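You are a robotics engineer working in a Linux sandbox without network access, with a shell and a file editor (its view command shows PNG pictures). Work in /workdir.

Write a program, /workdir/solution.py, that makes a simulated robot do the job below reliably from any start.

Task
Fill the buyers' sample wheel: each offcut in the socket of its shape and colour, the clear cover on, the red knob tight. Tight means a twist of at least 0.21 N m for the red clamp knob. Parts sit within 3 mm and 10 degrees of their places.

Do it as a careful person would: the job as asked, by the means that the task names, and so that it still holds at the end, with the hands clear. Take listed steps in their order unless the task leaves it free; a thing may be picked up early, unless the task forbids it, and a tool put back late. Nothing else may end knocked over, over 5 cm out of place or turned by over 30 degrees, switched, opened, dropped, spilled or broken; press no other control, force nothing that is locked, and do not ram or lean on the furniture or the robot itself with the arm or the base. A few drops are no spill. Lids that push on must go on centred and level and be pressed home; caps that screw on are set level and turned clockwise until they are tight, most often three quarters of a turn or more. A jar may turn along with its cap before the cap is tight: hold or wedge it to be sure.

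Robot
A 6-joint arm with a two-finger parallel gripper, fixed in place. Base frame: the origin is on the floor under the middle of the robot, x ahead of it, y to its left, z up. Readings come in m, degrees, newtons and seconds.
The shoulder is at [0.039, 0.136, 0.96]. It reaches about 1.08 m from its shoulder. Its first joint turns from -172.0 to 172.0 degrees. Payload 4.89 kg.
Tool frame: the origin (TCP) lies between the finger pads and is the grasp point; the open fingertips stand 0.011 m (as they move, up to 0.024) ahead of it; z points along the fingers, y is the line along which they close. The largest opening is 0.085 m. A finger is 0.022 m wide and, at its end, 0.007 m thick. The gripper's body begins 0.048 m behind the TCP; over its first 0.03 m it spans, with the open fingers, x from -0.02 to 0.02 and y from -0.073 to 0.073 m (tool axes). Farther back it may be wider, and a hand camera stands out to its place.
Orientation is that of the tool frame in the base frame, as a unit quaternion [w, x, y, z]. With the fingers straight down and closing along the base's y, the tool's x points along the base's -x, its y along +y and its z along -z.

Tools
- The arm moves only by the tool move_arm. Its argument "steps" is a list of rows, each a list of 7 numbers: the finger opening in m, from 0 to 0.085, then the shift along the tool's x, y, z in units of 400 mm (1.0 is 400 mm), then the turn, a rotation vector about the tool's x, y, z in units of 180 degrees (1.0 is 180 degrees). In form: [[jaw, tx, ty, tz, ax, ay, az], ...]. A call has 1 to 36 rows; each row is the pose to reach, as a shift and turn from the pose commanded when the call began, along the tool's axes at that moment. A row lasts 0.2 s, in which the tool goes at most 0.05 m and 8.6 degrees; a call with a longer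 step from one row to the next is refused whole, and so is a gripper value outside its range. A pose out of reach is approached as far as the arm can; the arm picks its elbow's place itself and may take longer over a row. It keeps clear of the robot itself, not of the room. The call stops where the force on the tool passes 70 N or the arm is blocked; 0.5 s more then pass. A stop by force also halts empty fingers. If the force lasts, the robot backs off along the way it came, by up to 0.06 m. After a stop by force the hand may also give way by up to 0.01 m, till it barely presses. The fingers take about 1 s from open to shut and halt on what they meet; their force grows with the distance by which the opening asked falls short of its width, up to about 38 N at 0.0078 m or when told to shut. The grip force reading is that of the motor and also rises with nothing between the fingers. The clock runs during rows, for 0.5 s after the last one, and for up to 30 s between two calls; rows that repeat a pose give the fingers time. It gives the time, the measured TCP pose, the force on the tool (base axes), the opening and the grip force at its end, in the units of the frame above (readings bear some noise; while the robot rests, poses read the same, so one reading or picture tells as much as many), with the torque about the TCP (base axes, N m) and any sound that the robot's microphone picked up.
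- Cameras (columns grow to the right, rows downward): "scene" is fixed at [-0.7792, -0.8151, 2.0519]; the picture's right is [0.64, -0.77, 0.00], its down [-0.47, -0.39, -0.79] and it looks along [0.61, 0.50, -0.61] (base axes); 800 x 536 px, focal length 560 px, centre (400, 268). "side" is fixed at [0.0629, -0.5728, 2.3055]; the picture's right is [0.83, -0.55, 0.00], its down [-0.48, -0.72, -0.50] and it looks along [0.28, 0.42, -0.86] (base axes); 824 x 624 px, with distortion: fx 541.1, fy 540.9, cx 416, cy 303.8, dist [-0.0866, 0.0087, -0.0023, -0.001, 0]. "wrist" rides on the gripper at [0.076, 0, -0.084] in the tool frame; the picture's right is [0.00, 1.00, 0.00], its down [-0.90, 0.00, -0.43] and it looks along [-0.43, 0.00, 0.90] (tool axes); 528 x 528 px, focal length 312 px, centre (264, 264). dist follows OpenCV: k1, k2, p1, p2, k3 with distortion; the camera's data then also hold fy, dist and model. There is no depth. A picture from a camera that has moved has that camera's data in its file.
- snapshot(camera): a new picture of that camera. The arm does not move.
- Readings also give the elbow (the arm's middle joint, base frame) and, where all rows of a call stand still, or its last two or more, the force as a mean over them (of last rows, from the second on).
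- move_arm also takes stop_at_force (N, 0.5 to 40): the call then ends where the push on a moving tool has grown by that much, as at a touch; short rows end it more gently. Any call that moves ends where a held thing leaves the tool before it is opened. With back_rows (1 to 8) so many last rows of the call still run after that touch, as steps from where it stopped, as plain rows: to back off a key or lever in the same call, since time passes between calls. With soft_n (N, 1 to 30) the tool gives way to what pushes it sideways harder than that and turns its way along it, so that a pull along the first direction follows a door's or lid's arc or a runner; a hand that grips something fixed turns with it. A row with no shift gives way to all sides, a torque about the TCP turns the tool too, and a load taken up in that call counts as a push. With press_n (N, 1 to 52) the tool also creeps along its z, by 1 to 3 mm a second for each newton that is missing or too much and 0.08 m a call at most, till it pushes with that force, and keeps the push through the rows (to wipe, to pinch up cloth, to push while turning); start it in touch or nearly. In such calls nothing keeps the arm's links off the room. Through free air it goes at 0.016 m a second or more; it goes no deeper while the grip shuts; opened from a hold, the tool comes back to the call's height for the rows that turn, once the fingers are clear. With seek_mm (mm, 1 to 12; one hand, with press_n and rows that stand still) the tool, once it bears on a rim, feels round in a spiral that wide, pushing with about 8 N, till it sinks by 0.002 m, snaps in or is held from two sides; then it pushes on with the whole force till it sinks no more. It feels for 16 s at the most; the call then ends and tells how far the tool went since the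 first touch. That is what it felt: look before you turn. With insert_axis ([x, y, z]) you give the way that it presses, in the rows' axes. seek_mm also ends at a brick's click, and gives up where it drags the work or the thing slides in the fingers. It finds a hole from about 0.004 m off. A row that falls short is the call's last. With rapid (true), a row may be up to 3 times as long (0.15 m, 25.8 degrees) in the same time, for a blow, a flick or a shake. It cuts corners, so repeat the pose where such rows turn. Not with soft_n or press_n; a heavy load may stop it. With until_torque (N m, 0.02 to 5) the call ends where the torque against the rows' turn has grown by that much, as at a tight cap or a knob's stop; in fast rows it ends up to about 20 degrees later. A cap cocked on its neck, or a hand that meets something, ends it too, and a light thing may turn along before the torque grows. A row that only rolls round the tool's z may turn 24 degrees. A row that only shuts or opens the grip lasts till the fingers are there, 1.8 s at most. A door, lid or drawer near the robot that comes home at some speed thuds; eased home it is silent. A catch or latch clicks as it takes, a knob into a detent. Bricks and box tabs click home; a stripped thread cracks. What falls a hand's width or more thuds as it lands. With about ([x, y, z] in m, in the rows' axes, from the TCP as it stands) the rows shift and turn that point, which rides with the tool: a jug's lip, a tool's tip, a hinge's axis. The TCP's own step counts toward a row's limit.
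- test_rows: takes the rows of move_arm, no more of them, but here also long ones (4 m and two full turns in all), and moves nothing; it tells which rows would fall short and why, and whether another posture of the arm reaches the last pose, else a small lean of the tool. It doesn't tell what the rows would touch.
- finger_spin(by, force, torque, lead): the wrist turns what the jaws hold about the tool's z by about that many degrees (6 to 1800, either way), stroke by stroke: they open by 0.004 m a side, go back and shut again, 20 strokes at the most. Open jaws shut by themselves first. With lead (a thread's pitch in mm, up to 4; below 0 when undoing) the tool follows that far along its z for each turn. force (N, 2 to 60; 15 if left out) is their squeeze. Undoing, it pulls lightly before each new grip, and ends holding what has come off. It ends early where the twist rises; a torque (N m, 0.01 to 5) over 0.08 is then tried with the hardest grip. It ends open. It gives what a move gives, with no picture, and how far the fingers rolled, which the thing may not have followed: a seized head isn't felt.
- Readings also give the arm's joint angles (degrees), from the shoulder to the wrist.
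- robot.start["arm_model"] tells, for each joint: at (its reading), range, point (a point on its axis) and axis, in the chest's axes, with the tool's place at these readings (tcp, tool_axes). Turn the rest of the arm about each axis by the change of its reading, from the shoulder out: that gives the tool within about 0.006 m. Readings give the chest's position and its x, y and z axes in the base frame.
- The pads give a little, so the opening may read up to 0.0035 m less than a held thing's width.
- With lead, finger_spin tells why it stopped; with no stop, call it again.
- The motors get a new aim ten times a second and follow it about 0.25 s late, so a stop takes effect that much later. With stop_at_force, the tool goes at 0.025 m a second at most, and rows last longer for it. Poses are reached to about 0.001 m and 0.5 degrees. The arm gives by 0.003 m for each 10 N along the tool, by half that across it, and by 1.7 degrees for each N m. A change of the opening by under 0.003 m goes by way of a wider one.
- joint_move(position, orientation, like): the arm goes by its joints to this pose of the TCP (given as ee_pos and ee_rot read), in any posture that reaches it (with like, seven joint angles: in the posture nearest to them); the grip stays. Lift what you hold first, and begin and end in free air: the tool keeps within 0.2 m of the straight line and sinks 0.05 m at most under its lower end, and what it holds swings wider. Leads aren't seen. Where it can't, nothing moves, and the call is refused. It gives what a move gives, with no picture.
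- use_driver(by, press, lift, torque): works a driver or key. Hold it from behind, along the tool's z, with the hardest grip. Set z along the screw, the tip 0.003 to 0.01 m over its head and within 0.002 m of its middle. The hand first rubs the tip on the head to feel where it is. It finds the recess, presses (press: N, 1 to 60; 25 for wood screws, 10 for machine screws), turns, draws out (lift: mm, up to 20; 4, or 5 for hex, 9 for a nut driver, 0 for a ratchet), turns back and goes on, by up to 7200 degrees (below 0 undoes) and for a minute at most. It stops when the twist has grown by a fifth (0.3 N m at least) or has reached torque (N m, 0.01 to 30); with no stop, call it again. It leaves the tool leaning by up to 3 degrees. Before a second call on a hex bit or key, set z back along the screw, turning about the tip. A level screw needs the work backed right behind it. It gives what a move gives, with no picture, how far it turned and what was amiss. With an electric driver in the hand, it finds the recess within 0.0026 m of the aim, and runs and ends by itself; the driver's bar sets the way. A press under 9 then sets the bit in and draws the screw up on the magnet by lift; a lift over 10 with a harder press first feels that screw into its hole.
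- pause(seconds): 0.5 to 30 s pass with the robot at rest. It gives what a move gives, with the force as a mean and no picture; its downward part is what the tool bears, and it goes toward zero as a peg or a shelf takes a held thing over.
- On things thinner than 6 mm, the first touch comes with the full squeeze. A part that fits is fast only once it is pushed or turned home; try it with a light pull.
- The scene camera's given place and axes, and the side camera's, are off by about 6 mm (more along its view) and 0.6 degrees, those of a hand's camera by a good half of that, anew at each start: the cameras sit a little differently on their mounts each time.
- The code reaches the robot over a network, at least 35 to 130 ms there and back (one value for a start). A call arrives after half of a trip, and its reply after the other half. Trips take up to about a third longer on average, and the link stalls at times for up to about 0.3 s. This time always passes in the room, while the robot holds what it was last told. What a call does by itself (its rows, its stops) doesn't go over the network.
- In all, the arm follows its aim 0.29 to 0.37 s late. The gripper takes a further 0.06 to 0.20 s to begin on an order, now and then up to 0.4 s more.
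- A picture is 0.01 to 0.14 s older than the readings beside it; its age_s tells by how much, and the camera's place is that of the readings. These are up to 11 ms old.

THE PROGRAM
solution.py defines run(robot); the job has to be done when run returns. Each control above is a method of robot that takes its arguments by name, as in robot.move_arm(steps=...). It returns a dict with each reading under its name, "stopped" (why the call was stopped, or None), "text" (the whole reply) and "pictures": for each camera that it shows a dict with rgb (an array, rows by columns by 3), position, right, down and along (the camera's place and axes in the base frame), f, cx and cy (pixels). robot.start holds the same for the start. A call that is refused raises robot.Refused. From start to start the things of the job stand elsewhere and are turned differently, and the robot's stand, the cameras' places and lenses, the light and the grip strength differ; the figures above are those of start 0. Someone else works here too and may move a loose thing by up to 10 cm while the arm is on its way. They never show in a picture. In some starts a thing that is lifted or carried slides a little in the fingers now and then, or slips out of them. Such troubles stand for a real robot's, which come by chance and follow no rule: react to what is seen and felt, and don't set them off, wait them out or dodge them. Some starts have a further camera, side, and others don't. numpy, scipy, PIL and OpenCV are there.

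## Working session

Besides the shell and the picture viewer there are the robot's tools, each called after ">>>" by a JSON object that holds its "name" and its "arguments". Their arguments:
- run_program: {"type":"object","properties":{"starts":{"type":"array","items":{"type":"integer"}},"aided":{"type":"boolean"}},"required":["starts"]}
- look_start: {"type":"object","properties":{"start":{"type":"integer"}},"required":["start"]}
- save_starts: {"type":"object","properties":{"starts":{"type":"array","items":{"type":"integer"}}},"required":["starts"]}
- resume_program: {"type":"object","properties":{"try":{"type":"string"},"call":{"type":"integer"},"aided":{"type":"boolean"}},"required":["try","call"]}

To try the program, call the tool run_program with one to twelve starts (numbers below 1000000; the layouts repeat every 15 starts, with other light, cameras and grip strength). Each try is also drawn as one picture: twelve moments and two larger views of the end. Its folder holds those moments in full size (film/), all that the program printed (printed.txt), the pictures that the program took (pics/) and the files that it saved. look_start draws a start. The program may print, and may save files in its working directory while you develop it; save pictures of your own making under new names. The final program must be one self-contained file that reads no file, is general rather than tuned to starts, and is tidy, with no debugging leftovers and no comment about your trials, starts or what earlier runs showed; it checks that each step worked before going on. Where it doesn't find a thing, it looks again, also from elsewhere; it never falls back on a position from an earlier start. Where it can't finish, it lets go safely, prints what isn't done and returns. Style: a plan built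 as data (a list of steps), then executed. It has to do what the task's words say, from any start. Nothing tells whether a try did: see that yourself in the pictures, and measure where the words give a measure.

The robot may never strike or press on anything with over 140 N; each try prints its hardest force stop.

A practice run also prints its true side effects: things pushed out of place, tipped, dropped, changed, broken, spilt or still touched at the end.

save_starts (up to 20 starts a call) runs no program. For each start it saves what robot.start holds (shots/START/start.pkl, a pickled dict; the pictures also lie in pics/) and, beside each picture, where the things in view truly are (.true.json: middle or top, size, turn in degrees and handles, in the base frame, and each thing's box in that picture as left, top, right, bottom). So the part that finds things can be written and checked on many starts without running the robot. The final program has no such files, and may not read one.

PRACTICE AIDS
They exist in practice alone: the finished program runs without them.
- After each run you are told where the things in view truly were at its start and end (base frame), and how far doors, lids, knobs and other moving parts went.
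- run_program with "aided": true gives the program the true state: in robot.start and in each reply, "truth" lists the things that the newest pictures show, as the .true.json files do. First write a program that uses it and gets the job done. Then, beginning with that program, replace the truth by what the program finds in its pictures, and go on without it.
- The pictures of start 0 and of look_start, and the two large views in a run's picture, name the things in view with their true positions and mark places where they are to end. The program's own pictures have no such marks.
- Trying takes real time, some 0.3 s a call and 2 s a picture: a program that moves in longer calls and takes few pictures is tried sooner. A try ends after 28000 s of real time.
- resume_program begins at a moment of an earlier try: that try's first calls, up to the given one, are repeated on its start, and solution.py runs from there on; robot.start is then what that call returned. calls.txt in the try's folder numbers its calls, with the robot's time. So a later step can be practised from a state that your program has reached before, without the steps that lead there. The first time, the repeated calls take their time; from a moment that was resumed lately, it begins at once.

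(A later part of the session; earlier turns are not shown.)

```bash
cd /workdir; cat dev/parts/70_job.py
```

```text
# ---------------------------------------------------------------------------- the job

def leaning_out(bearing, lean, spin):
    return turn(z=bearing) @ turn(y=-lean) @ turn(z=spin) @ DOWN


def overview(radius, bearing, height, lean, spin):
    """The tool pose that puts the camera at a radius, bearing and height from the arm's base."""
    axes = leaning_out(bearing, lean, spin)
    camera = apply(shift(*ARM_BASE[:2]) @ turn(z=bearing), [radius, 0, height])
    return shift(*camera - (axes @ NOMINAL_CAMERA)[:3, 3]) @ axes


SURVEYS = [
    [overview(0.47, bearing, 1.13, 0, 0) for bearing in (-52, -31, -10, 11)]
    + [overview(0.82, bearing, 1.14, 27, -172) for bearing in (11, -10, -31, -52)],
    [overview(0.76, bearing, 1.17, 32, -172) for bearing in (-62, -41, -20, 1, 22)]
    + [overview(0.42, bearing, 1.12, 0, 0) for bearing in (26, 2, -21, -42, -64)]]
ALL_ROUND = (-165, -90, 0, 90)              # spins of the hand that show a place from four sides
SEEN, SURELY_SEEN = 0.6, 0.8                # merits of a sighting
CONFIRMED = 0.65                            # merit of a match where a part is expected
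FOUND, CLEARLY_FOUND = 0.85, 1.05           # merits of a match that comes out of a search
NEARLY_HOME = 0.004


def around(pose, reach):
    return pose[:2, 3] + np.array([[-reach], [reach]])


def nearest_alike(part, pose, model):
    """The pose, turned by the part's symmetry to agree best with a model pose."""
    off = heading((inverse(model) @ pose)[:3, 0])
    return pose @ turn(z=(wrap(off, 360 / part.symmetry) if part.symmetry else 0) - off)


def stayed(now, before, distance):
    change = inverse(before) @ now
    return norm(change[:3, 3]) < distance and norm(rotation_vector(change)) < 12


class Job:
    """The skills that the plan is made of. Each checks its result and raises Trouble if it is amiss."""

    def __init__(self, robot):
        self.arm, self.bench = Arm(robot), Bench()
        self.held, self.grip = None, None
        self.misses = 0                     # grips that have failed since the last one that held
        self.troubled = None                # the trouble that has yet to be recovered from

    # ---- moving

    def carried(self):
        """The spheres of the hand and of the part in it, which may slide down on the way."""
        hand = hand_spheres(max(self.arm.jaw, self.arm.opening))
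        if not self.held:
            return hand
        slid = shift(*self.arm.tool[2, :3] * -0.01) @ self.grip.in_hand
        return np.vstack([hand, placed(slid, part_spheres(self.held))])

    def held_pose(self):
        return self.arm.tool @ self.grip.in_hand

    def check_hold(self):
        if self.held and self.arm.opening < self.grip.width - 0.005:
            self.arm.follow([self.arm.tool] * 3)
            if self.arm.opening < 0.007:
                part, self.held, self.misses = self.held, None, self.misses + 1
                self.bench.last_known[part] = self.held_pose()
                self.arm.line(shift(z=0.005) @ self.arm.tool)
                raise Slipped(f"the {part.name} left the fingers")

    def go(self, poses):
        stopped = self.arm.follow(poses)
        self.check_hold()
        if stopped:
            raise Trouble(f"the arm was {stopped}")

    def travel(self, goal):
        step = 0.025 if self.held else 0.045
        self.go(route(self.arm.tool, goal, self.carried(), self.bench.obstacles(), step))

    def slide(self, goal):
        self.go(between(self.arm.tool, goal, 0.02))

    def lower(self, goal, force=6):
        """Go down gently; returns whether something was touched."""
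        touched = self.arm.line(goal, 0.005, stop_at_force=force)
        self.check_hold()
        return bool(touched)

    def rise(self, height):
        goals = [shift(z=share * height) @ self.arm.tool for share in (1, 0.8, 0.6, 0.4, 0.2)]
        self.slide(next((goal for goal in goals if reachable(goal, 3)), self.arm.tool))

    # ---- looking

    def look_at(self, point, distance, spins):
        """Views of a point with the hand spun in several ways, each leaning no more than it must."""
        self.arm.jaw = OPEN
        views, obstacles = [], self.bench.obstacles()
        for spin in spins:
            for lean in range(12 if abs(spin) > 135 else 0, 45, 8):
                axes = leaning_out(heading(point - ARM_BASE), lean, spin)
                tool = shift(*point - apply(axes @ NOMINAL_CAMERA, [0, -0.13 * distance, distance])) @ axes
                if obstacles.room(tool, self.carried()) > 0.02:
                    self.travel(tool)
                    views.append(self.arm.snapshot())
                    break
        return views

    def look_at_wheel(self, spins):
        return self.look_at(apply(self.bench.wheel, [0, 0, WHEEL_TOP]), 0.26, spins)

    def survey(self, poses):
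        self.arm.jaw = OPEN
        views = []
        for pose in poses:
            self.travel(pose)
            views.append(self.arm.snapshot())
        return views

    def note_parts(self, views, corners, wanted=()):
        """Update the places of the loose parts that are seen standing."""
        bench = self.bench
        parts = [part for part in PARTS if part not in bench.fitted]
        for part, (pose, merit) in sightings(views, parts, corners, bench.trays, bench.is_free).items():
            if merit > (SEEN if part in wanted else SURELY_SEEN):
                bench.place(part, pose)

    def map_bench(self):
        """Find the wheel, calibrate the camera on it, and find the rest."""
        bench, views = self.bench, []
        for poses in SURVEYS:
            views += self.survey(poses)
            wheels, bench.trays, bench.leaflets, bench.bare_spots = find_furnishings(views)
            if bench.leaflets and any(self.calibrate(wheel) for wheel in wheels):
                _, bench.trays, bench.leaflets, bench.bare_spots = find_furnishings(views)
                self.note_parts(views, WORK_AREA, PARTS)
                return
        bench.wheel = None
        raise Trouble("the wheel or the leaflet behind it was not found")

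    def calibrate(self, wheel):
        self.bench.wheel = wheel
        views = self.look_at_wheel(ALL_ROUND)
        mount, wheel, support = fit_mount(views, wheel, self.arm.mount)
        if len(views) < 3 or support < 0.75:
            return False
        self.arm.mount, self.bench.wheel = mount, wheel
        return True

    def refit_wheel(self, views, reaches):
        """Refine the wheel's pose where enough of its labels show; returns the share that does."""
        wheel, support = fit_wheel(views, self.bench.wheel, reaches)
        if support > 0.45:
            self.bench.wheel = wheel
        return support

    def check_wheel(self):
        """Views of the wheel, which is found anew if it has been moved."""
        views, before = self.look_at_wheel((-165, 0)), self.bench.wheel
        if self.refit_wheel(views, WIDE) > 0.45:
            return views
        for wheel in find_furnishings(views + self.survey(SURVEYS[0]))[0]:
            self.bench.wheel = wheel
            views = self.look_at_wheel(ALL_ROUND)
            if self.refit_wheel(views, WIDE) > 0.45:
                return views
        self.bench.wheel = before
        raise Trouble("the wheel is not seen")

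    def is_at(self, views, part, place):
        """Whether a part is seen at a place in the wheel's frame."""
        home = self.bench.wheel @ place
        fit = fit_standing(views, upper(part), home, NARROW, (0.0007, 0.0007, 0.003))
        pose, merit = merit_of(views, upper(part), fit)
        return merit > (CONFIRMED if part in OFFCUTS else FOUND) and stayed(pose, home, NEARLY_HOME)

    def search_near(self, part, place):
        """Look round a place for a part, and for any that it has upset; returns its best pose and merit."""
        bench, corners = self.bench, around(place, 0.2)
        views = self.look_at(np.r_[place[:2, 3], BENCH + 0.015], 0.28, ALL_ROUND)
        if not views:
            return place, 0
        if apart(place, bench.wheel) < 0.15:
            self.refit_wheel(views, WIDE)
            if self.is_at(views, part, socket_frame(part)):
                bench.fitted[part] = socket_frame(part)
                return place, np.inf
        self.note_parts(views, corners)
        fits = [verify(views, part, bench.loose.pop(part))] if part in bench.loose else []
        for other, pose in list(bench.loose.items()):
            if apart(pose, place) < 0.12 and verify(views, other, pose)[1] < CONFIRMED:
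                del bench.loose[other]
                now, merit = find_fallen(views, other, corners, bench)
                bench.place(other, now if merit > FOUND else pose)
        return max([*fits, find_fallen(views, part, corners, bench)], key=lambda fit: fit[1])

    def likely_places(self, part):
        """A part's last known place, then the likeliest one in each of the surveys."""
        if part in self.bench.last_known:
            yield self.bench.last_known[part]
        for poses in SURVEYS[::-1]:
            views = self.survey(poses)
            self.note_parts(views, WORK_AREA)
            sighted = self.bench.loose.pop(part, None)
            yield find_fallen(views, part, WORK_AREA, self.bench)[0] if sighted is None else sighted

    def find_again(self, part):
        pose, merit = None, FOUND
        for place in self.likely_places(part):
            pose, merit = max((pose, merit), self.search_near(part, place), key=lambda fit: fit[1])
            if merit > CLEARLY_FOUND:
                break
        if pose is None:
            raise Trouble(f"the {part.name} was not found")
        if part not in self.bench.fitted:
            self.bench.place(part, pose)

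    # ---- picking up and putting down

    def choose_grip(self, part):
        """A grip that takes a part to its place, else one that takes it to where it can be gripped anew."""
        bench = self.bench
        pose, obstacles = bench.loose[part], bench.obstacles(without=part)
        homes, spots = alike(part, bench.wheel @ socket_frame(part)), bench.free_spots(part, pose)
        for grips, goal_cost in (
                (exact_grips(part) if tilt(pose) < 1 else [], lambda grip: best_of(homes, grip, obstacles)[0]),
                *((makeshift_grips(part, pose, count),
                   lambda grip: best_rest(part, grip, spots, bench.wheel, obstacles)[0]) for count in (5000, 30000))):
            grips = [replace(grip, cost=grip.cost + 20 * self.misses * RANDOM.random()) for grip in grips]
            if move := plan_move(part, pose, grips, goal_cost, obstacles):
                return move
        raise Trouble(f"there is no room to grip the {part.name}")

    def check_on(self, part, pose):
        """A fresh look at a part and its neighbours; returns its pose, or None if it is not seen."""
        bench, views = self.bench, [self.arm.snapshot()]
        self.note_parts(views, around(pose, 0.12), [part])
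        guesses = pose, nearest_alike(part, bench.loose.pop(part), pose)
        pose, merit = max((verify(views, part, guess) for guess in guesses), key=lambda fit: fit[1])
        return bench.place(part, pose) if merit > CONFIRMED else None

    def approach(self, part, grip, pose):
        """Bring the open fingers round a part; returns its pose, or None if they did not get there."""
        self.arm.jaw = grip.opening
        for stop in (hovering, lambda tool: shift(z=0.042) @ tool):
            self.travel(stop(grip.tool(pose)))
            pose, before = self.check_on(part, pose), pose
            self.misses += pose is None
            if pose is None or not stayed(pose, before, 0.007):
                return None
        self.slide(shift(z=0.04) @ grip.tool(pose))
        touched = self.lower(grip.tool(pose), 4)
        above = self.arm.tool[2, 3] - grip.tool(pose)[2, 3]
        now, merit = verify([self.arm.snapshot()], part, pose)
        if above < 0.003 and merit > 0.5 and stayed(now, pose, 0.004):
            self.slide(shift(z=(above + 0.002) * touched) @ grip.tool(now))
            return now
        self.misses += 1
        del self.bench.loose[part]
        self.rise(LIFT)
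        return None

    def pick(self, part):
        """Grip a part and lift it; returns whether it is in the hand."""
        grip, pose = self.choose_grip(part)
        if (pose := self.approach(part, grip, pose)) is None:
            return False
        self.arm.set_jaw(0)
        del self.bench.loose[part]
        if (grip.width - 0.004 if grip.exact else 0.008) < self.arm.opening < grip.width + 0.003:
            view = self.arm.snapshot()
            x, _, z = (inverse(self.arm.tool) @ pose)[:3, 3] - grip.in_hand[:3, 3]
            in_hand, _ = squared(part, shift(x, 0, z) @ grip.in_hand, [0, 1, 0])
            self.held, self.grip = part, replace(grip, in_hand=fit_held(view, part, in_hand)[0])
        else:
            self.misses += 1
            self.arm.set_jaw(grip.opening)
        self.rise(LIFT)
        return bool(self.held)

    def look_in_hand(self, pitches=(0,)):
        view = self.arm.snapshot()
        rolls = range(-15, 16, 5) if self.held.symmetry and not self.grip.exact else (0,)
        self.grip.in_hand = find_held(view, self.held, self.grip.in_hand, pitches, rolls)
        return view

    def let_go(self):
        part, self.held, self.misses = self.held, None, 0
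        self.bench.last_known[part] = self.held_pose()
        self.arm.set_jaw(self.grip.width + 0.008)
        self.rise(LIFT)

    def set_down(self):
        """Stand the held part on the bare bench, else lay it there, else lower it straight down."""
        part, bench = self.held, self.bench
        spots, goal, planned_for = bench.free_spots(part, self.held_pose()), None, None
        for pitches, height in (((0,), LIFT), (range(-30, 31, 3), 0.025)):
            self.look_in_hand(pitches)
            if goal is None or not stayed(self.grip.in_hand, planned_for, 0.003):
                planned_for = self.grip.in_hand
                _, goal = best_rest(part, self.grip, spots, bench.wheel, bench.obstacles(), GRAZING)
            if goal is None:
                break
            self.travel(self.grip.tool(shift(z=height) @ goal))
        self.lower(shift(z=BENCH - 0.012 - corners_of(part, self.held_pose())[:, 2].min()) @ self.arm.tool, 3)
        self.let_go()
        bench.place(part, settled(part, bench.last_known[part] if goal is None else goal, BENCH))

    def insert(self, goal):
        """Lower the held part onto its goal in the wheel's frame, feeling for the hole at the rim."""
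        part = self.held

        def tool_at(height):
            return self.grip.tool(self.bench.wheel @ shift(z=height - part.seat) @ goal)

        def short_by():
            return self.held_pose()[2, 3] - BENCH - part.seat

        def is_down():
            if abs(short_by()) > 0.0025:
                self.look_in_hand()
            return short_by() < NEARLY_HOME

        as_gripped = self.grip.in_hand
        self.travel(tool_at(part.seat + LIFT))
        for height in (part.rim + 0.012, part.rim + 0.004, part.rim + 0.003):
            if self.refit_wheel([self.look_in_hand()], NARROW) < 0.15:
                raise Trouble("the wheel is not where it was")
            if not stayed(self.grip.in_hand, as_gripped, 0.008):
                raise Trouble(f"the {part.name} has slid too far in the fingers")
            self.lower(tool_at(height))
        for _ in range(3):
            self.lower(shift(z=-short_by() - 0.004) @ self.arm.tool)
            if is_down():
                return
            self.arm.call("move_arm", steps=[[0.0] * 7] * 5, press_n=10, seek_mm=4,
                          insert_axis=list(map(float, -self.arm.tool[2, :3])))
            self.check_hold()
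            if is_down():
                return
        raise Trouble(f"the {part.name} stopped {short_by() * 1000:.0f} mm short of its seat")

    # ---- the steps

    def fit(self, part):
        """Bring a part to its place on the wheel, by way of a new grip on the bench if need be."""
        bench = self.bench
        for _ in range(12):
            if part in bench.fitted:
                return
            if part not in bench.loose:
                self.find_again(part)
            elif self.pick(part):
                _, home = best_of(alike(part, bench.wheel @ socket_frame(part)), self.grip, bench.obstacles())
                if home is None or not self.grip.exact:
                    self.set_down()
                    continue
                self.insert(inverse(bench.wheel) @ home)
                self.let_go()
                if self.is_at([self.arm.snapshot()], part, socket_frame(part)):
                    bench.fitted[part] = socket_frame(part)
        raise Trouble(f"the {part.name} did not get to its place")

    def check_offcuts(self):
        views = self.check_wheel()
        for part in OFFCUTS:
            if not self.is_at(views, part, socket_frame(part)):
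                self.bench.last_known[part] = self.bench.wheel @ self.bench.fitted.pop(part, socket_frame(part))
                self.fit(part)
                views = self.check_wheel()

    def tighten(self):
        """Screw the knob down from straight above until the twist tells that it is tight."""
        self.fit(KNOB)
        bench, grip = self.bench, next(exact_grips(replace(KNOB, bare=0.005)))
        _, pose = best_of(alike(KNOB, bench.wheel @ bench.fitted[KNOB]), grip, bench.obstacles(without=KNOB),
                          lambda tool: [shift(z=0.025) @ tool])
        if pose is None:
            raise Trouble("the knob cannot be reached from above")
        self.arm.jaw = grip.opening
        self.travel(shift(z=0.025) @ grip.tool(pose))
        self.arm.snapshot()
        if self.lower(grip.tool(pose), 4):
            raise Trouble("the fingers met something on the way to the knob")
        self.arm.snapshot()
        self.slide(grip.tool(pose))
        for twist in TWISTS:
            stopped = self.arm.call("finger_spin", by=720, force=20, torque=twist, lead=THREAD_PITCH_MM)
            if stopped:
                break
        if self.arm.opening < grip.width / 2:
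            bench.last_known[KNOB] = bench.wheel @ bench.fitted.pop(KNOB)
        self.rise(0.04)
        if "torque asked for" not in (stopped or ""):
            raise Trouble(f"the knob did not get tight: {stopped or 'it kept turning'}")
        bench.fitted[KNOB] = shift(z=COVER.seat + COVER.height)
        if not self.is_at([self.arm.snapshot(), *self.check_wheel()], KNOB, bench.fitted[KNOB]):
            raise Trouble("the knob is tight but not down on the cover")

    def get_clear(self):
        """Get the hand empty and into free air, whatever went before."""
        self.rise(np.clip(BENCH + 0.14 - self.arm.tool[2, 3], 0, 0.1))
        if self.held:
            self.set_down()

    def recover(self):
        """After trouble: empty the hand, and unless a part merely slipped, see that the wheel is in place."""
        trouble, self.troubled = self.troubled, None
        self.get_clear()
        if self.bench.wheel is not None and not isinstance(trouble, Slipped):
            self.check_wheel()

    def withdraw(self):
        self.arm.jaw = OPEN
        bearing = 0 if self.bench.wheel is None else heading(self.bench.wheel[:3, 3] - ARM_BASE)
        self.travel(overview(0.55, bearing, 1.13, 0, 0))


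# ---------------------------------------------------------------------------- the plan

@dataclass
class Step:
    stage: int                              # a stage begins only when those before it are done
    goal: str
    skill: object
    arguments: tuple = ()


PLAN = [
    Step(0, "the wheel and the parts found", Job.map_bench),
    *(Step(1, f"the {part.name} in its socket", Job.fit, (part,)) for part in OFFCUTS),
    Step(2, "all offcuts seen in their sockets", Job.check_offcuts),
    Step(3, "the clear cover on", Job.fit, (COVER,)),
    Step(4, "the red knob on the stud", Job.fit, (KNOB,)),
    Step(5, "the red knob tight", Job.tighten)]
ATTEMPTS, ROUNDS = 4, 2


def carry_out(job, step):
    for _ in range(ATTEMPTS):
        try:
            if job.troubled:
                job.recover()
            step.skill(job, *step.arguments)
            return True
        except Trouble as trouble:
            print(f"{step.goal}: {trouble}")
            job.troubled = trouble
    return False


def run(robot):
    job, left = Job(robot), list(PLAN)
    for stage in sorted({step.stage for step in PLAN}):
        for step in [step for step in PLAN if step.stage == stage] * ROUNDS:
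            if step in left and carry_out(job, step):
                left.remove(step)
        if left and left[0].stage == stage:
            break
    carry_out(job, Step(0, "the hand empty and clear", Job.withdraw))
    print("not done: " + "; ".join(step.goal for step in left) if left else "done: the wheel is filled and clamped")
```

```bash
cd /workdir; cat dev/parts/60_room.py
```

```text
# ---------------------------------------------------------------------------- room to move

class Obstacles:
    """Convex prisms, each given as (pose, outline, height), on top of the bench."""

    def __init__(self, prisms):
        prisms = [(shift(z=BENCH - 1), rectangle(9, 9), 1), *prisms]
        self.frames = np.array([inverse(pose)[:3] for pose, _, _ in prisms])
        self.heights = np.array([[height] for _, _, height in prisms])
        walls = []
        for _, outline, _ in prisms:
            normals = unit(np.roll(outline, -1, 0) - outline)[:, ::-1] * [1, -1]
            walls.append(np.resize(np.c_[normals, -(normals * outline).sum(1)], (24, 3)))
        self.walls = np.array(walls)

    def clearance(self, spheres):
        """The smallest gap between any of the spheres and an obstacle."""
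        local = self.frames[..., :3] @ spheres[:, :3].T + self.frames[..., 3:]
        beside = (self.walls[..., :2] @ local[:, :2] + self.walls[..., 2:]).max(1)
        beyond = np.maximum(-local[:, 2], local[:, 2] - self.heights)
        return (np.hypot(np.maximum(beside, 0), np.maximum(beyond, 0)) - spheres[:, 3]).min()

    def room(self, tool, carried):
        """The clearance of the arm and of the spheres that ride on the tool; negative out of reach."""
        if not reachable(tool):
            return -1.0
        return self.clearance(np.vstack([placed(tool, carried), arm_spheres(tool)]))


def part_spheres(part):
    levels = np.linspace(0.002, part.height - 0.002, 4)
    centres = [block([0], [0], np.repeat(levels, 2)), *(round_outline(part.outline * 0.85, z, 0.006)[0] for z in levels)]
    centres += [round_outline(circle(radius, 36), 0.002, 0.007)[0] for radius in np.arange(part.flange, 0.02, -0.01)]
    return np.pad(np.vstack(centres), ((0, 0), (0, 1)), constant_values=0.002)


def route(start, goal, carried, obstacles, step):
    """The lowest and most direct way that keeps clear; it may rise, and draw in to turn the hand."""
    def aside(tool, rise, pull):
        outward = (tool[:3, 3] - ARM_BASE) * [1, 1, 0]
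        return shift(*unit(outward) * -np.clip(norm(outward) - 0.5, 0, pull)) @ shift(z=rise) @ tool

    least = min(0.012, *(0.8 * max(obstacles.room(end, carried), 0.0005) for end in (start, goal)))
    detours = [(rise, pull) for rise in (0, 0.02, 0.05, 0.1, 0.2) for pull in (0, 0.05, 0.12, 0.25)]
    for rise, pull in sorted(detours, key=lambda detour: 2 * detour[0] + detour[1]):
        level = max(start[2, 3], goal[2, 3]) + rise
        for rises in ([(0, 0)] if rise == 0 else []) + [(level - start[2, 3], level - goal[2, 3])]:
            stops = [start, aside(start, rises[0], pull), aside(goal, rises[1], pull), goal]
            legs = [leg for leg in zip(stops, stops[1:]) if not np.allclose(*leg)]
            if all(obstacles.room(pose, carried) >= least for leg in legs for pose in between(*leg, 0.01)):
                return [pose for leg in legs for pose in between(*leg, step)]
    raise Trouble("there is no clear way for the arm")


# ---------------------------------------------------------------------------- grips

LEANS = (0, 10, -10, 20, -20, 28, 36, 44)   # about the closing line; positive lifts the camera
PLAY = 0.011                                # opening beyond a part's width
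LIFT = 0.066                                # takes a part well over those that stand about
HALF_PAD = 0.011
MARGIN, GRAZING = 0.0012, -0.002            # least room for the fingers in a plan, and in feeling for the bench


@dataclass
class Grip:
    in_hand: np.ndarray                     # the part in the tool frame
    width: float
    opening: float                          # of the fingers as they come down round the part
    cost: float
    exact: bool                             # the pads square the part up, as is needed to insert it

    def tool(self, pose):
        return pose @ inverse(self.in_hand)


def exact_grips(part):
    """The ways to hold a standing part near its top; its symmetry adds none."""
    for lean, bearing, flip in product(LEANS, part.grips, (0, 180)[:1 + part.symmetry % 2]):
        outline = apply(turn(z=-bearing - flip), at_height(part.outline, 0))
        low, high = outline.min(0), outline.max(0)
        width, edge = high[1] - low[1], HALF_PAD * lean / 60
        tip = part.bare + (HALF_PAD - abs(edge)) * abs(np.sin(np.radians(lean)))
        tool = (turn(z=bearing + flip) @ shift(*(low + high)[:2] / 2, tip) @ DOWN @ turn(y=lean)
                @ shift(edge, 0, -fingertips_ahead(width)))
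        yield Grip(inverse(tool), width, width + PLAY, max(lean, -1.5 * lean) + bearing / 7.5, True)


def makeshift_grips(part, pose, count):
    """Random grips with a level closing line that hold a part well enough to move it, however it lies."""
    rings = [round_outline(part.outline, z, 0.002)[0] for z in np.linspace(part.boss, part.height, 14)]
    middle = apply(pose, [*(part.outline.min(0) + part.outline.max(0)) / 2, part.height / 2])
    surface = apply(pose, np.vstack(rings)) - middle
    bottom, top = surface[:, 2].min(), surface[:, 2].max()
    for _ in range(count):
        yaw = heading(pose[:3, 2]) + 90 * RANDOM.integers(4) if abs(pose[2, 2]) < 0.8 else RANDOM.uniform(0, 360)
        skew, lean, aside = RANDOM.normal(0, [12 * RANDOM.integers(2), 30, 0.005])
        gap = 0.002 + (top - bottom - 0.007) * RANDOM.random() ** 2 * (RANDOM.random() < 0.7)
        tip = bottom + gap + HALF_PAD * abs(np.sin(np.radians(lean)))
        pads = turn(z=yaw) @ shift(aside + tip * np.tan(np.radians(lean)), 0, tip) @ DOWN @ turn(y=lean)
        local = apply(inverse(pads), surface)
        pinched = local[(np.abs(local[:, 0]) < HALF_PAD - 0.001) & (local[:, 2] < -0.0015)]
        if abs(lean) > 60 or len(pinched) < 10:
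            continue
        low, high = pinched[:, 1].min(), pinched[:, 1].max()
        unreached = np.ptp(local[:, 1]) - (high - low)
        patches = [pinched[np.abs(pinched[:, 1] - side) < 0.001][:, [0, 2]] for side in (low, high)]
        stagger = norm(np.maximum(0, np.maximum(patches[0].min(0) - patches[1].max(0),
                                                patches[1].min(0) - patches[0].max(0))))
        if unreached > 0.002 or stagger > 0.4 * (high - low):
            continue
        play = RANDOM.choice([0.006, PLAY])
        tool = turn(z=skew) @ pads @ shift(0, (low + high) / 2, -fingertips_ahead(high - low))
        swept = np.abs(apply(inverse(tool), surface)[:, 1]).max()
        cost = (abs(skew) + 4000 * unreached + 1500 * (abs(aside) + stagger) + 3000 * (PLAY - play)
                + 0.2 / max(top - bottom - gap, 0.004) + 30 * gap / (top - bottom))
        yield Grip(inverse(shift(*middle) @ tool) @ pose, high - low, 2 * swept + play, cost, False)


def alike(part, pose):
    """The poses that a part's symmetry makes equal to this one."""
    return [pose @ turn(z=angle) for angle in np.arange(0, 360, 360 / (part.symmetry or 24))]


def hovering(tool):
    return shift(z=0.045) @ tool @ shift(z=-0.035)


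def strain(tool):
    """How awkward a tool pose is for the arm."""
    joints = wrist_chain(tool)[0]
    return abs(joints[5]) / 40 + max(0, 30 - joints[2]) / 2 + 30 * (1 + tool[2, 2]) ** 2


def best_of(poses, grip, obstacles, above=lambda tool: [shift(z=LIFT) @ tool], margin=MARGIN):
    """Of several poses of a part, the one at which the hand has most ease, as (cost, pose)."""
    hand, best = np.vstack([hand_spheres(grip.opening), hand_spheres(grip.width)]), (np.inf, None)
    options = [(strain(tool), tool, pose) for tool, pose in zip(grip.tool(np.array(poses)), poses)
               if tool[2, 2] < -0.3 and placed(tool, hand)[:, 2].min() > BENCH]
    for cost, tool, pose in sorted(options, key=lambda option: option[0]):
        if cost < best[0] - 1 and all(obstacles.room(on_way, hand) > margin for on_way in (tool, *above(tool))):
            cost += 4000 * max(0, 0.007 - obstacles.room(shift(z=0.005) @ tool, hand))
            best = min(best, (cost, pose), key=lambda option: option[0])
    return best


def propped(part, wheel):
    """The poses of a triangle with one end up on the wheel's edge, so that pads get under its corners."""
    slope = np.degrees(np.arcsin(WHEEL_TOP / (part.height - 0.007)))
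    ramp = (shift(WHEEL_RADIUS, 0, WHEEL_TOP) @ turn(y=slope) @ shift(-0.007, 0, -part.outline[:, 1].min())
            @ turn(y=90) @ turn(z=90))
    return [wheel @ turn(z=bearing) @ pose for bearing in range(0, 360, 15)
            for way in (ramp, turned_over(part, ramp)) for pose in alike(part, way)]


def best_rest(part, grip, spots, wheel, obstacles, margin=MARGIN):
    """How best to put a held part down for a new grip, standing or else lying, as (cost, pose)."""
    places = [shift(*spot, BENCH) @ turn(z=yaw) for spot in spots for yaw in range(0, 360, 15)]
    ways_up = [np.eye(4), turned_over(part, np.eye(4))][:1 + (part in OFFCUTS)]
    standing = best_of([place @ way for place in places for way in ways_up], grip, obstacles, margin=margin)
    if standing[1] is not None or part.flange:
        return standing
    lying = turn(y=-90) @ turn(z=-heading(-grip.in_hand[2, :2])) @ shift(z=-part.height / 2)
    lying = shift(z=-corners_of(part, lying)[:, 2].min()) @ lying
    poses = propped(part, wheel) if part.symmetry == 3 else [place @ lying for place in places]
    cost, pose = best_of(poses, grip, obstacles, margin=margin)
    return cost + 30, pose


def plan_move(part, pose, grips, goal_cost, obstacles):
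    """The best grip on a part, counting in goal_cost(grip) for putting it down, and the pose to grip at."""
    best = np.inf, None
    for grip in sorted(grips, key=lambda grip: grip.cost):
        if grip.cost < best[0]:
            cost, pick = best_of(alike(part, pose) if grip.exact else [pose], grip, obstacles,
                                 lambda tool: [*(shift(z=z) @ tool for z in (LIFT, 0.015, 0.03)), hovering(tool)])
            if grip.cost + cost < best[0]:
                straddles = obstacles.room(grip.tool(pick), hand_spheres(0)) < -0.003
                cost += grip.cost + 40 * straddles + goal_cost(grip)
                best = min(best, (cost, (grip, pick)), key=lambda option: option[0])
    return best[1]


class Bench:
    """What is known of the things on the bench."""

    def __init__(self):
        self.wheel, self.trays, self.leaflets, self.bare_spots = None, [], [], []
        self.loose, self.last_known = {}, {}    # part: pose
        self.fitted = {}                        # part: pose in the wheel's frame

    def place(self, part, pose):
        self.loose[part] = self.last_known[part] = pose
        return pose

    def floors(self):
        """The prisms on which a part can stand."""
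        return [(self.wheel, circle(WHEEL_RADIUS, 24), WHEEL_TOP),
                *((tray, rectangle(*TRAY_SIZE), TRAY_FLOOR) for tray in self.trays)]

    def rims(self):
        prisms = [(self.wheel @ socket_frame(part), grown(part.outline, COLLAR_WALL), COLLAR_TOP - WHEEL_TOP)
                  for part in OFFCUTS]
        for tray in self.trays:
            for bearing in range(0, 360, 90):
                depth, width = TRAY_SIZE[::-1] if bearing % 180 else TRAY_SIZE
                prisms.append((tray @ turn(z=bearing) @ shift(depth / 2 - 0.002), rectangle(0.014, width), TRAY_RIM))
        return prisms

    def uprights(self, without=None):
        """The prisms of the post, the leaflet and the parts."""
        prisms = [(self.wheel, circle(0.009, 8), SHOULDER_TOP), (self.wheel, circle(0.0045, 8), STUD_TOP)]
        gable = np.array([[-LEAFLET_DEPTH / 2 - 0.004, 0], [LEAFLET_DEPTH / 2, 0], [0, LEAFLET_HEIGHT + 0.015]])
        for leaflet in self.leaflets:
            prisms.append((leaflet @ shift(y=LEAFLET_WIDTH / 2 + 0.01) @ turn(x=90), gable, LEAFLET_WIDTH + 0.02))
        poses = self.loose | {part: self.wheel @ pose for part, pose in self.fitted.items()}
        for part, pose in poses.items():
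            if part is not without:
                prisms.append((pose, part.outline, part.height))
                if part.flange:
                    prisms.append((pose, circle(part.flange, 24), 0.004))
        return prisms

    def obstacles(self, without=None):
        return Obstacles([] if self.wheel is None else self.floors() + self.rims() + self.uprights(without))

    def reliefs(self, patch):
        """Heights over the bench: of the floors, of everything, and of what no part can sink into."""
        floors, rims, uprights = (patch.relief(prisms) for prisms in (self.floors(), self.rims(), self.uprights()))
        solid = np.maximum(floors, uprights)
        return floors, cv2.dilate(np.maximum(solid, rims), np.ones((3, 3))), cv2.erode(solid, np.ones((4, 4)))

    def free_spots(self, part, near):
        """Some places on the bare bench near a pose, in easy reach and with room all round."""
        spots = self.bare_spots[np.abs(norm(self.bare_spots - ARM_BASE[:2]) - 0.63) < 0.15]
        obstacles = self.obstacles(without=part)
        ring = np.vstack([circle(radius, 36) for radius in np.arange(0.04 + part.flange, 0, -0.03)])
        spheres = np.c_[at_height(ring, BENCH + 0.021), np.full(len(ring), 0.02)]
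        free = (spot for spot in spots[np.argsort(norm(spots - near[:2, 3]))]
                if obstacles.clearance(placed(shift(*spot), spheres)) > 0)
        return list(islice(free, 0, 30, 10))

    def is_free(self, xy):
        """Which places are taken by neither the wheel nor the leaflet."""
        free = norm(xy - self.wheel[:2, 3]) > WHEEL_RADIUS
        for leaflet in self.leaflets:
            local = (xy - leaflet[:2, 3]) @ leaflet[:2, :2]
            free &= (local[..., 0] < -LEAFLET_DEPTH / 2) | (np.abs(local[..., 1]) > LEAFLET_WIDTH / 2)
        return free
```

```bash
cd /workdir; cat dev/parts/40_view.py dev/parts/55_fallen.py
```

```text
# ---------------------------------------------------------------------------- pictures

NARROW = (4, 3, 2, 1.5)                     # pixels within which edges are sought, round by round
WIDE = (40, 32, 24, 20, 16, 12, 8, 5, 3, 2, 1.5)


def block(xs, ys, zs):
    return np.array([[x, y, z] for x in xs for y in ys for z in zs])


def sample(image, pixels):
    """The image at pixel positions of any shape (..., 2), interpolated."""
    flat = pixels.reshape(-1, 2).astype(np.float32)
    count = len(flat)
    grid = np.resize(flat, (count // 1024 + 1, 1024, 2))
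    values = cv2.remap(image, grid, None, cv2.INTER_LINEAR, borderMode=cv2.BORDER_CONSTANT)
    return values.reshape(-1, *image.shape[2:])[:count].reshape(pixels.shape[:-1] + image.shape[2:])


def doubled_directions(image, faint):
    """The direction of the edge at each pixel, as a vector at twice its angle; short where it is faint."""
    dx, dy = (cv2.Sobel(image, -1, *order, scale=0.125) for order in ((1, 0), (0, 1)))
    xx, yy, xy = (np.einsum("ijk,ijk->ij", a, b) for a, b in ((dx, dx), (dy, dy), (dx, dy)))
    return np.dstack([yy - xx, -2 * xy]) / (xx + yy + faint)[..., None]


class View:
    """A wrist picture, with what is needed to project into it."""

    def __init__(self, picture, reported, arm):
        self.reported, self.arm = reported, arm
        self.tool, self.opening = arm.tool, arm.opening
        self.focal = picture["f"]
        self.centre = np.array([picture["cx"], picture["cy"]]) - 0.5
        self.rgb = cv2.GaussianBlur(picture["rgb"].astype(np.float32), (0, 0), 0.7)
        logs = np.log(self.rgb + 12)
        self.tint = np.dstack([logs[..., 0] - logs[..., 1], logs[..., 2] - logs[..., 1], logs.mean(-1)])
        self.balance_on_bench()
        self.contrast = self.tint * np.float32([2.5, 2.5, 1])
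        self.mask_gripper()
        self.fields = {}

    @property
    def camera(self):
        return self.reported @ self.arm.mount

    def pixels(self, in_camera):
        return in_camera[..., :2] / np.maximum(in_camera[..., 2:], 0.01) * self.focal + self.centre

    def project(self, points):
        return self.pixels(apply(inverse(self.camera), points))

    def balance_on_bench(self):
        """Take the colour cast and the strength of the light out of the tints."""
        tints = self.tint[::4, ::4].reshape(-1, 3)
        self.arm.bench_tints.append(np.median(tints[tints[:, 0] <= np.percentile(tints[:, 0], 20)], 0))
        bench = np.median(self.arm.bench_tints, 0)
        green = norm(tints[:, :2] - bench[:2]) < 0.05
        if green.mean() > 0.05:
            bench[2] = np.median(tints[green, 2])
        self.tint -= bench - BENCH_TINT

    def mask_gripper(self):
        tip, pad = fingertips_ahead(self.opening), self.opening / 2 + 0.001
        blocks = [block([-0.02, 0.02], [-0.04, 0.04], [-0.049, -0.075])]
        for side in (-1, 1):
            blocks.append(np.vstack([block([-0.012, 0.012], side * (pad + np.array([0, 0.008])), [tip + 0.001]),
                                     block([-0.012, 0.012], side * (pad + np.array([0, 0.016])), [tip - 0.038])]))
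            blocks.append(np.vstack([block([-0.02, 0.02], side * (pad + np.array([-0.003, 0.045])), [tip - 0.04]),
                                     block([-0.02, 0.02], side * np.array([0.005, 0.075]), [-0.075])]))
        self.free = np.zeros(self.rgb.shape[:2], np.float32)
        self.free[2:-2, 2:-2] = 1
        for corners in blocks:
            hull = cv2.convexHull(self.project(apply(self.tool, corners)).astype(np.int32))
            cv2.fillConvexPoly(self.free, hull, 0)

    def shows(self, pixels):
        return sample(self.free, pixels) > 0.99

    def edge_field(self, blur):
        """Each pixel's edge direction as a vector at twice its angle, and whether the pixel is free."""
        if blur not in self.fields:
            directions = doubled_directions(cv2.GaussianBlur(self.contrast, (0, 0), blur), 0.0005 / (1 + blur) ** 2)
            self.fields[blur] = np.dstack([directions * self.free[..., None], self.free])
        return self.fields[blur]

    def likeness(self, part):
        """How well each pixel's colour suits a part, in shade or with a glint, and whether it is free."""
        if part not in self.fields:
            gaps = []
            for gloss in (0, 0.3, 0.6, 0.9):
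                off = self.tint - np.float32(part.tint) * np.float32([1 - gloss, 1 - gloss, 1])
                off[..., 2] = np.maximum(np.abs(off[..., 2] + 0.2 - 0.7 * gloss) - 0.3, 0)
                gaps.append(norm(off * np.float32([5, 5, 2])) + 0.6 * gloss)
            self.fields[part] = np.dstack([np.exp(-0.5 * np.min(gaps, 0) ** 2) * self.free, self.free])
        return self.fields[part]


def along_edges(starts, ends, spacing):
    """Points spread over straight edges, their directions, and the edge that each lies on."""
    counts = np.maximum(1, np.round(norm(ends - starts) / spacing)).astype(int)
    edge = np.repeat(np.arange(len(counts)), counts)
    share = (np.concatenate([np.arange(count) for count in counts]) + 0.5) / counts[edge]
    return starts[edge] + share[:, None] * (ends - starts)[edge], unit(ends - starts)[edge], edge


def edge_pixels(view, to_camera, points, directions):
    """Where edge points fall in the picture, and the normals that point to their right."""
    pixels = view.pixels(apply(to_camera, points))
    tangent = unit(view.pixels(apply(to_camera, points + 0.001 * directions)) - pixels)
    return pixels, np.stack([-tangent[:, 1], tangent[:, 0]], -1)


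def nearest_edges(view, pixels, normals, reach, bright_inside):
    """For each point, the offset along its normal to the best edge within reach, and its strength."""
    offsets = np.arange(-reach - 1, reach + 1.01, 0.5)
    spots = pixels[:, None] + offsets[:, None] * normals[:, None]
    tangents = normals[:, None, ::-1] * [1, -1]
    image = view.rgb / 100 if bright_inside else view.contrast
    profile = sum(sample(image, spots + k * tangents) for k in (-1, 0, 1)) / 3
    steps = profile[:, :-2] - profile[:, 2:]
    slope = steps.mean(-1) if bright_inside else norm(steps)
    offsets = offsets[1:-1]
    peaks = (slope[:, 1:-1] >= slope[:, :-2]) & (slope[:, 1:-1] > slope[:, 2:])
    merit = peaks * np.sqrt(np.maximum(slope[:, 1:-1], 0)) * np.exp(-0.5 * (offsets[1:-1] / reach) ** 2)
    best, rows = merit.argmax(1) + 1, np.arange(len(pixels))
    before, peak, after = slope[rows, best - 1], slope[rows, best], slope[rows, best + 1]
    fine = np.clip(0.5 * (before - after) / np.minimum(before - 2 * peak + after, -1e-6), -0.5, 0.5)
    return offsets[best] + 0.5 * fine, peak * (merit.max(1) > 0)


def fit_edges(views, edges, to_camera, spread, reaches, bright_inside=False):
    """Find the parameters that lay a model's edges on those in the pictures.

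    edges(eye) gives the model's points and directions as seen from a place in its frame;
    to_camera(view, parameters) its pose in a camera. The parameters start at zero and are
    expected within their spread. Also returns the share of the edge points that found an edge.
    """
    spread = np.asarray(spread, float)
    scaled, support = np.zeros(len(spread)), 0.0
    for reach in reaches:
        slopes, misses, strengths = [], [], []
        for view in views:
            pose = to_camera(view, scaled * spread)
            points, directions = edges(inverse(pose)[:3, 3])
            pixels, normals = edge_pixels(view, pose, points, directions)
            seen = view.shows(pixels)
            if seen.sum() < 8:
                continue
            points, pixels, normals = points[seen], pixels[seen], normals[seen]
            miss, strength = nearest_edges(view, pixels, normals, reach, bright_inside)
            nudged = [view.pixels(apply(to_camera(view, (scaled + 0.01 * axis) * spread), points))
                      for axis in np.eye(len(spread))]
            slopes.append(((np.array(nudged) - pixels) * normals).sum(-1).T / 0.01)
            misses.append(miss)
            strengths.append(strength)
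        if not slopes:
            break
        slopes, misses, strengths = map(np.concatenate, (slopes, misses, strengths))
        trust = np.clip(strengths / (0.25 if bright_inside else 0.1), 0, 1) ** 2
        step = np.zeros(len(spread))
        for scale in (reach / 2, reach / 3, reach / 4, reach / 4):
            weights = trust / (1 + ((misses - slopes @ step) / scale) ** 2) ** 2
            normal = slopes.T @ (slopes * weights[:, None]) + np.eye(len(spread))
            step = np.linalg.solve(normal, slopes.T @ (weights * misses) - scaled)
        scaled = scaled + step
        support = np.mean((np.abs(misses - slopes @ step) < 0.9) & (trust > 0.2))
    return scaled * spread, support


def nudge(parameters):
    """A small pose change from three shifts and three turns."""
    return shift(*parameters[:3]) @ turn(*parameters[3:6])


@cache
def wireframe(part):
    """A part's face planes; points on its edges, their directions, and the two faces that meet there."""
    foot, top = (at_height(part.outline, z) for z in (part.sunk or part.boss + part.bevel, part.height - part.bevel))
    normals = np.cross(unit(np.roll(foot, -1, 0) - foot), [0, 0, 1])
    planes = np.vstack([np.c_[normals, -(normals * foot).sum(1)], [0, 0, -1, part.boss], [0, 0, 1, -part.height]])
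    sides, bore, below, above = np.arange(len(foot)), circle(part.bore, 12), -2, -1
    rings = [(top, sides, above)]
    if not (part.flange or part.sunk):
        rings.append((foot, sides, below))
    if part.bore:
        rings.append((at_height(bore, part.height), above, above))
    if part.boss:
        rings += [(at_height(outline, 0), below, below) for outline in (bore, 0.8 * part.outline)]
    edges = [(foot, top, sides, np.roll(sides, 1))] + [(ring, np.roll(ring, -1, 0), *faces) for ring, *faces in rings]
    points, directions, edge = along_edges(*(np.vstack([e[k] for e in edges]) for k in (0, 1)), 0.003)
    left, right = (np.concatenate([np.broadcast_to(e[k], len(e[0])) for e in edges])[edge] for k in (2, 3))
    crease = ((planes[left, :3] * planes[right, :3]).sum(1) < 0.7) | (left == right)
    return planes, points, directions, left, right, crease


def visible_edges(part, eyes, thin=1):
    """Which of a part's edge points can be seen from places in its frame."""
    planes, _, _, left, right, crease = wireframe(part)
    facing = eyes @ planes[:, :3].T + planes[:, 3] > 0
    left, right = facing[..., left[::thin]], facing[..., right[::thin]]
    return (left != right) | (left & crease[::thin])


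def part_edges(part, eye):
    seen = visible_edges(part, eye)
    return wireframe(part)[1][seen], wireframe(part)[2][seen]


def fit_standing(views, part, pose, reaches, spread=(0.004, 0.004, 0.0003)):
    """The pose of a part that rests on a level surface, and the share of its edges that was found."""
    def moved(p):
        return shift(*pose[:3, 3] + p[:3]) @ turn(z=p[3]) @ pose_of([0, 0, 0], pose[:3, :3])
    found, support = fit_edges(views, lambda eye: part_edges(part, eye),
                               lambda view, p: inverse(view.camera) @ moved(p),
                               [*spread, 10 if part.symmetry else 0.01], reaches)
    return moved(found), support


def fit_fallen(views, part, pose, reaches):
    """The pose of a part that may lie in any way, and the share of its edges that was found."""
    def moved(p):
        return pose @ shift(z=part.height / 2) @ nudge(p) @ shift(z=-part.height / 2)
    found, support = fit_edges(views, lambda eye: part_edges(part, eye),
                               lambda view, p: inverse(view.camera) @ moved(p),
                               [0.002, 0.002, 0.002, 5, 5, 8 if part.symmetry else 0.01], reaches)
    return moved(found), support


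def fit_held(view, part, in_hand):
    """A held part's pose in the tool frame, and the share of its edges that was found."""
    def moved(p):
        return shift(*p[:3]) @ PAD @ turn(y=p[3]) @ inverse(PAD) @ in_hand @ turn(z=p[4])
    found, support = fit_edges([view], lambda eye: part_edges(part, eye),
                               lambda view, p: inverse(view.camera) @ view.tool @ moved(p),
                               [0.0005, 0.0002, 0.0003, 0.3, 1.5 if part.symmetry else 0.01], (3, 2, 1.5))
    return moved(found), support


def label_edges(_eye=None):
    corners = at_height(rectangle(*LABEL_SIZE), WHEEL_TOP)
    labels = [apply(turn(z=part.socket) @ shift(LABEL_CIRCLE) @ turn(z=90), corners) for part in OFFCUTS]
    ends = [np.roll(label, -1, 0) for label in labels]
    return along_edges(np.vstack(labels), np.vstack(ends), 0.005)[:2]


def fit_wheel(views, wheel, reaches):
    """The wheel's pose from its labels, and the share of their edges that was found."""
    def moved(p):
        return wheel @ shift(p[0], p[1]) @ turn(z=p[2])
    found, support = fit_edges(views, label_edges, lambda view, p: inverse(view.camera) @ moved(p),
                               [0.005, 0.005, 3], reaches, bright_inside=True)
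    return moved(found), support


def fit_mount(views, wheel, mount):
    """The camera's mounting error and the wheel's pose, from views with the hand turned."""
    def moved(p):
        return wheel @ shift(p[6], p[7]) @ turn(z=p[8])
    found, support = fit_edges(views, label_edges,
                               lambda view, p: inverse(view.reported @ mount @ nudge(p)) @ moved(p),
                               [0.004, 0.004, 0.008, 0.5, 0.5, 0.5, 0.005, 0.005, 3], WIDE, bright_inside=True)
    return mount @ nudge(found), moved(found), support


# ---------------------------------------------------------------------------- parts that have slid or fallen

RANDOM = np.random.default_rng(0)


def match(views, part, poses, blur):
    """How well a part at each of many poses agrees with the views, in its edges and its colour."""
    thin = 1 + int(blur)
    points, directions = (np.float32(values[::thin].T) for values in wireframe(part)[1:3])
    ring = round_outline(part.outline * 0.6, 0, 0.008)[0]
    core = np.float32(np.vstack([ring + [0, 0, z] for z in np.linspace(part.sunk, part.height, 9)[1::3]]).T)
    edges, colour = np.zeros((2, 3, len(poses)))
    for view in views:
        relative = np.float32(inverse(view.camera) @ poses)
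        axes, origin = relative[:, :3, :3], relative[:, :3, 3:]
        seen = visible_edges(part, -(axes * origin).sum(1), thin)
        spots, along = (values.swapaxes(1, 2)[seen] for values in (axes @ points + origin, axes @ directions))
        u, v = (along[:, :2] * spots[:, 2:] - spots[:, :2] * along[:, 2:]).T
        cosine, sine, free = sample(view.edge_field(blur), view.pixels(spots)).T
        agreement = (cosine * (u * u - v * v) + sine * 2 * u * v) / (u * u + v * v + 1e-4)
        edges += [np.bincount(seen.nonzero()[0], weights, len(poses)) for weights in (agreement, free, None)]
        like = sample(view.likeness(part), view.pixels((axes @ core + origin).swapaxes(1, 2))).mean(1)
        colour += [*like.T, np.ones(len(poses))]
    least = min(0.4, 1.6 / len(views))
    edges, colour = (total / np.maximum(shown, least * count) for total, shown, count in (edges, colour))
    return edges + 0.6 * (colour - 0.7)


def merit_of(views, part, fit):
    """A fit's pose and its merit, which is above 1 for a clear match."""
    pose, support = fit
    return pose, match(views, part, pose[None], 0.6)[0] + 0.4 * support


def verify(views, part, pose):
    """A part's pose refined where it is expected, and its merit; an upright knob must clearly be so."""
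    guesses = [pose, turned_over(part, pose)] if part.boss and tilt(pose) < 15 else [pose]
    fits = [merit_of(views, part, fit_standing(views, part, guess, NARROW)) for guess in guesses]
    return fits[-1] if fits[-1][1] > fits[0][1] - 0.15 else fits[0]


def nudges(parameters):
    """Many pose changes, each from three shifts and three turns."""
    poses = np.tile(np.eye(4), (len(parameters), 1, 1))
    poses[:, :3, :3] = Rotation.from_rotvec(parameters[:, 3:], degrees=True).as_matrix()
    poses[:, :3, 3] = parameters[:, :3]
    return poses


def evolve(poses, merit, freedoms, keep):
    """Improve the best of many poses by random steps along the freedoms, in ever finer rounds."""
    merits = np.concatenate([merit(batch, 2.0) for batch in np.array_split(poses, len(poses) // 5000 + 1)])
    for blur, scale in ((2.0, 1), (2.0, 0.8), (1.2, 0.7), (1.2, 0.5), (1.2, 0.4), (0.6, 0.3), (0.6, 0.2)):
        poses = poses[np.argsort(-merits)[:keep]]
        steps = RANDOM.normal(0, scale, (keep, 40, len(freedoms))) @ freedoms
        steps[:, 0] = 0
        trials = np.repeat(poses, 40, 0) @ nudges(steps.reshape(-1, 6))
        merits = merit(trials, blur).reshape(keep, 40)
        poses, merits = trials[40 * np.arange(keep) + merits.argmax(1)], merits.max(1)
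        keep = int(keep * 0.53) + 1
    return poses[np.argsort(-merits)]


def find_held(view, part, in_hand, pitches=(0,), rolls=(0,)):
    """A held part's pose in the tool frame; it may have slid down, pitched about the pads, or rolled."""
    fits = [(fit_held(view, part, in_hand), 0)]
    if len(rolls) > 1 or match([view], upper(part), (view.tool @ fits[0][0][0])[None], 0.6)[0] < 0.65:
        slides, pitches = np.array(list(product(np.arange(-0.003, 0.023, 0.0007), pitches))).T
        moves = nudges(np.c_[np.outer(slides, -view.tool[2, :3] * [1, 0, 1]), np.outer(pitches, [0, 1, 0])])
        poses = np.vstack([PAD @ moves @ inverse(PAD) @ in_hand @ turn(z=roll) for roll in rolls])
        doubts = np.tile(0.08 + 0.01 * np.abs(pitches), len(rolls))
        best = np.argsort(doubts - match([view], part, view.tool @ poses, 0.6))[:4]
        fits += [(fit_held(view, part, pose), doubt) for pose, doubt in zip(poses[best], doubts[best])]
    merits = [merit_of([view], part, (view.tool @ pose, support))[1] - doubt for (pose, support), doubt in fits]
    return fits[np.argmax(merits)][0][0]


def resting_turns(part):
    """The orientations in which a part is likely to come to rest, apart from their heading."""
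    if part.flange:
        return [np.eye(4)]
    normals = wireframe(part)[0][:2] if len(part.outline) < 8 else [(0, 1), (0, -1)]
    return [np.eye(4), turn(x=180), *(turn(x=90) @ turn(z=-90 - heading(normal)) for normal in normals)]


def turned_over(part, pose):
    return pose @ shift(z=part.height) @ turn(y=180)


def corners_of(part, pose):
    return apply(pose, np.vstack([at_height(part.outline, 0), at_height(part.outline, part.height)]))


def squared(part, pose, direction):
    """The pose turned about the part's middle till its axis is along or across a direction, and by how much."""
    off = wrap(np.degrees(np.arccos(np.clip(pose[:3, 2] @ direction, -1, 1))), 90)
    middle = shift(*apply(pose, [0, 0, part.height / 2]))
    return middle @ turn(*unit(cross(pose[:3, 2], direction)) * off) @ inverse(middle) @ pose, abs(off)


def settled(part, pose, floor):
    """The pose made to stand or lie exactly on the floor, if it nearly does; an offcut's top is up."""
    if part in OFFCUTS and tilt(pose) > 90:
        pose = turned_over(part, pose)
    level, off = squared(part, pose, [0, 0, 1])
    gap = corners_of(part, level)[:, 2].min() - floor
    return shift(z=-gap) @ level if off < 7 and abs(gap) < 0.003 else pose


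def find_fallen(views, part, corners, bench):
    """The best pose of a part within the corners, standing, lying or leaning, and its merit."""
    patch, middle, count = Patch(corners, 0.002), shift(z=part.height / 2), 15000
    floors, tops, solid = bench.reliefs(patch)
    hull = apply(inverse(middle), part_spheres(part)[::2, :3]).T

    def under(relief, xy):
        return BENCH + sample(relief, (xy - corners[0])[..., ::-1] / patch.cell)

    def lift(relief, poses):
        """How far each pose must rise to rest on a relief."""
        points = (poses[:, :3, :3] @ hull + poses[:, :3, 3:]).swapaxes(1, 2)
        return (under(relief, points[..., :2]) - points[..., 2]).max(1)

    def misfit(poses):
        return 30 * (np.maximum(lift(solid, poses), 0) + np.maximum(-lift(tops, poses) - 0.004, 0))

    chance = 1e-9
    for height in (floors + 0.01, floors + 0.02, tops + 0.012):
        like = sum(patch.laid(view, view.likeness(part), BENCH + height)[0] for view in views)
        like = cv2.blur(like[..., 0] / np.maximum(like[..., 1], 1.5), (5, 5))
        chance = np.maximum(chance, np.float64(like) ** 6 * (solid < height))
    fits = []
    for resting in resting_turns(part):
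        places = RANDOM.choice(patch.xy.reshape(-1, 2), count, p=chance.ravel() / chance.sum())
        headings = RANDOM.random((count, 1)) * [0, 0, 360]
        leans = RANDOM.normal(0, [0, 0, 0, 15, 15, 0], (count, 6)) * (RANDOM.random((count, 1)) < 0.4)
        poses = nudges(np.c_[at_height(places, BENCH), headings]) @ nudges(leans) @ resting
        poses[0::2, 2, 3] += lift(solid, poses[0::2])
        poses[1::2, 2, 3] += lift(cv2.erode(tops, np.ones((5, 5))), poses[1::2])
        poses = evolve(poses, lambda poses, blur: match(views, part, poses @ inverse(middle), blur) - misfit(poses),
                       np.diag([0.002, 0.002, 0.002, 7, 7, 12 * bool(part.symmetry)]), 130)
        fits += [merit_of(views, part, fit_fallen(views, part, pose @ inverse(middle), (3, 2, 1.5))) for pose in poses]
    pose, _ = max(fits, key=lambda fit: fit[1] - misfit(fit[0][None] @ middle)[0])
    pose, merit = verify(views, part, settled(part, pose, under(floors, (pose @ middle)[:2, 3])))
    return pose, merit - misfit(pose[None] @ middle)[0]
```

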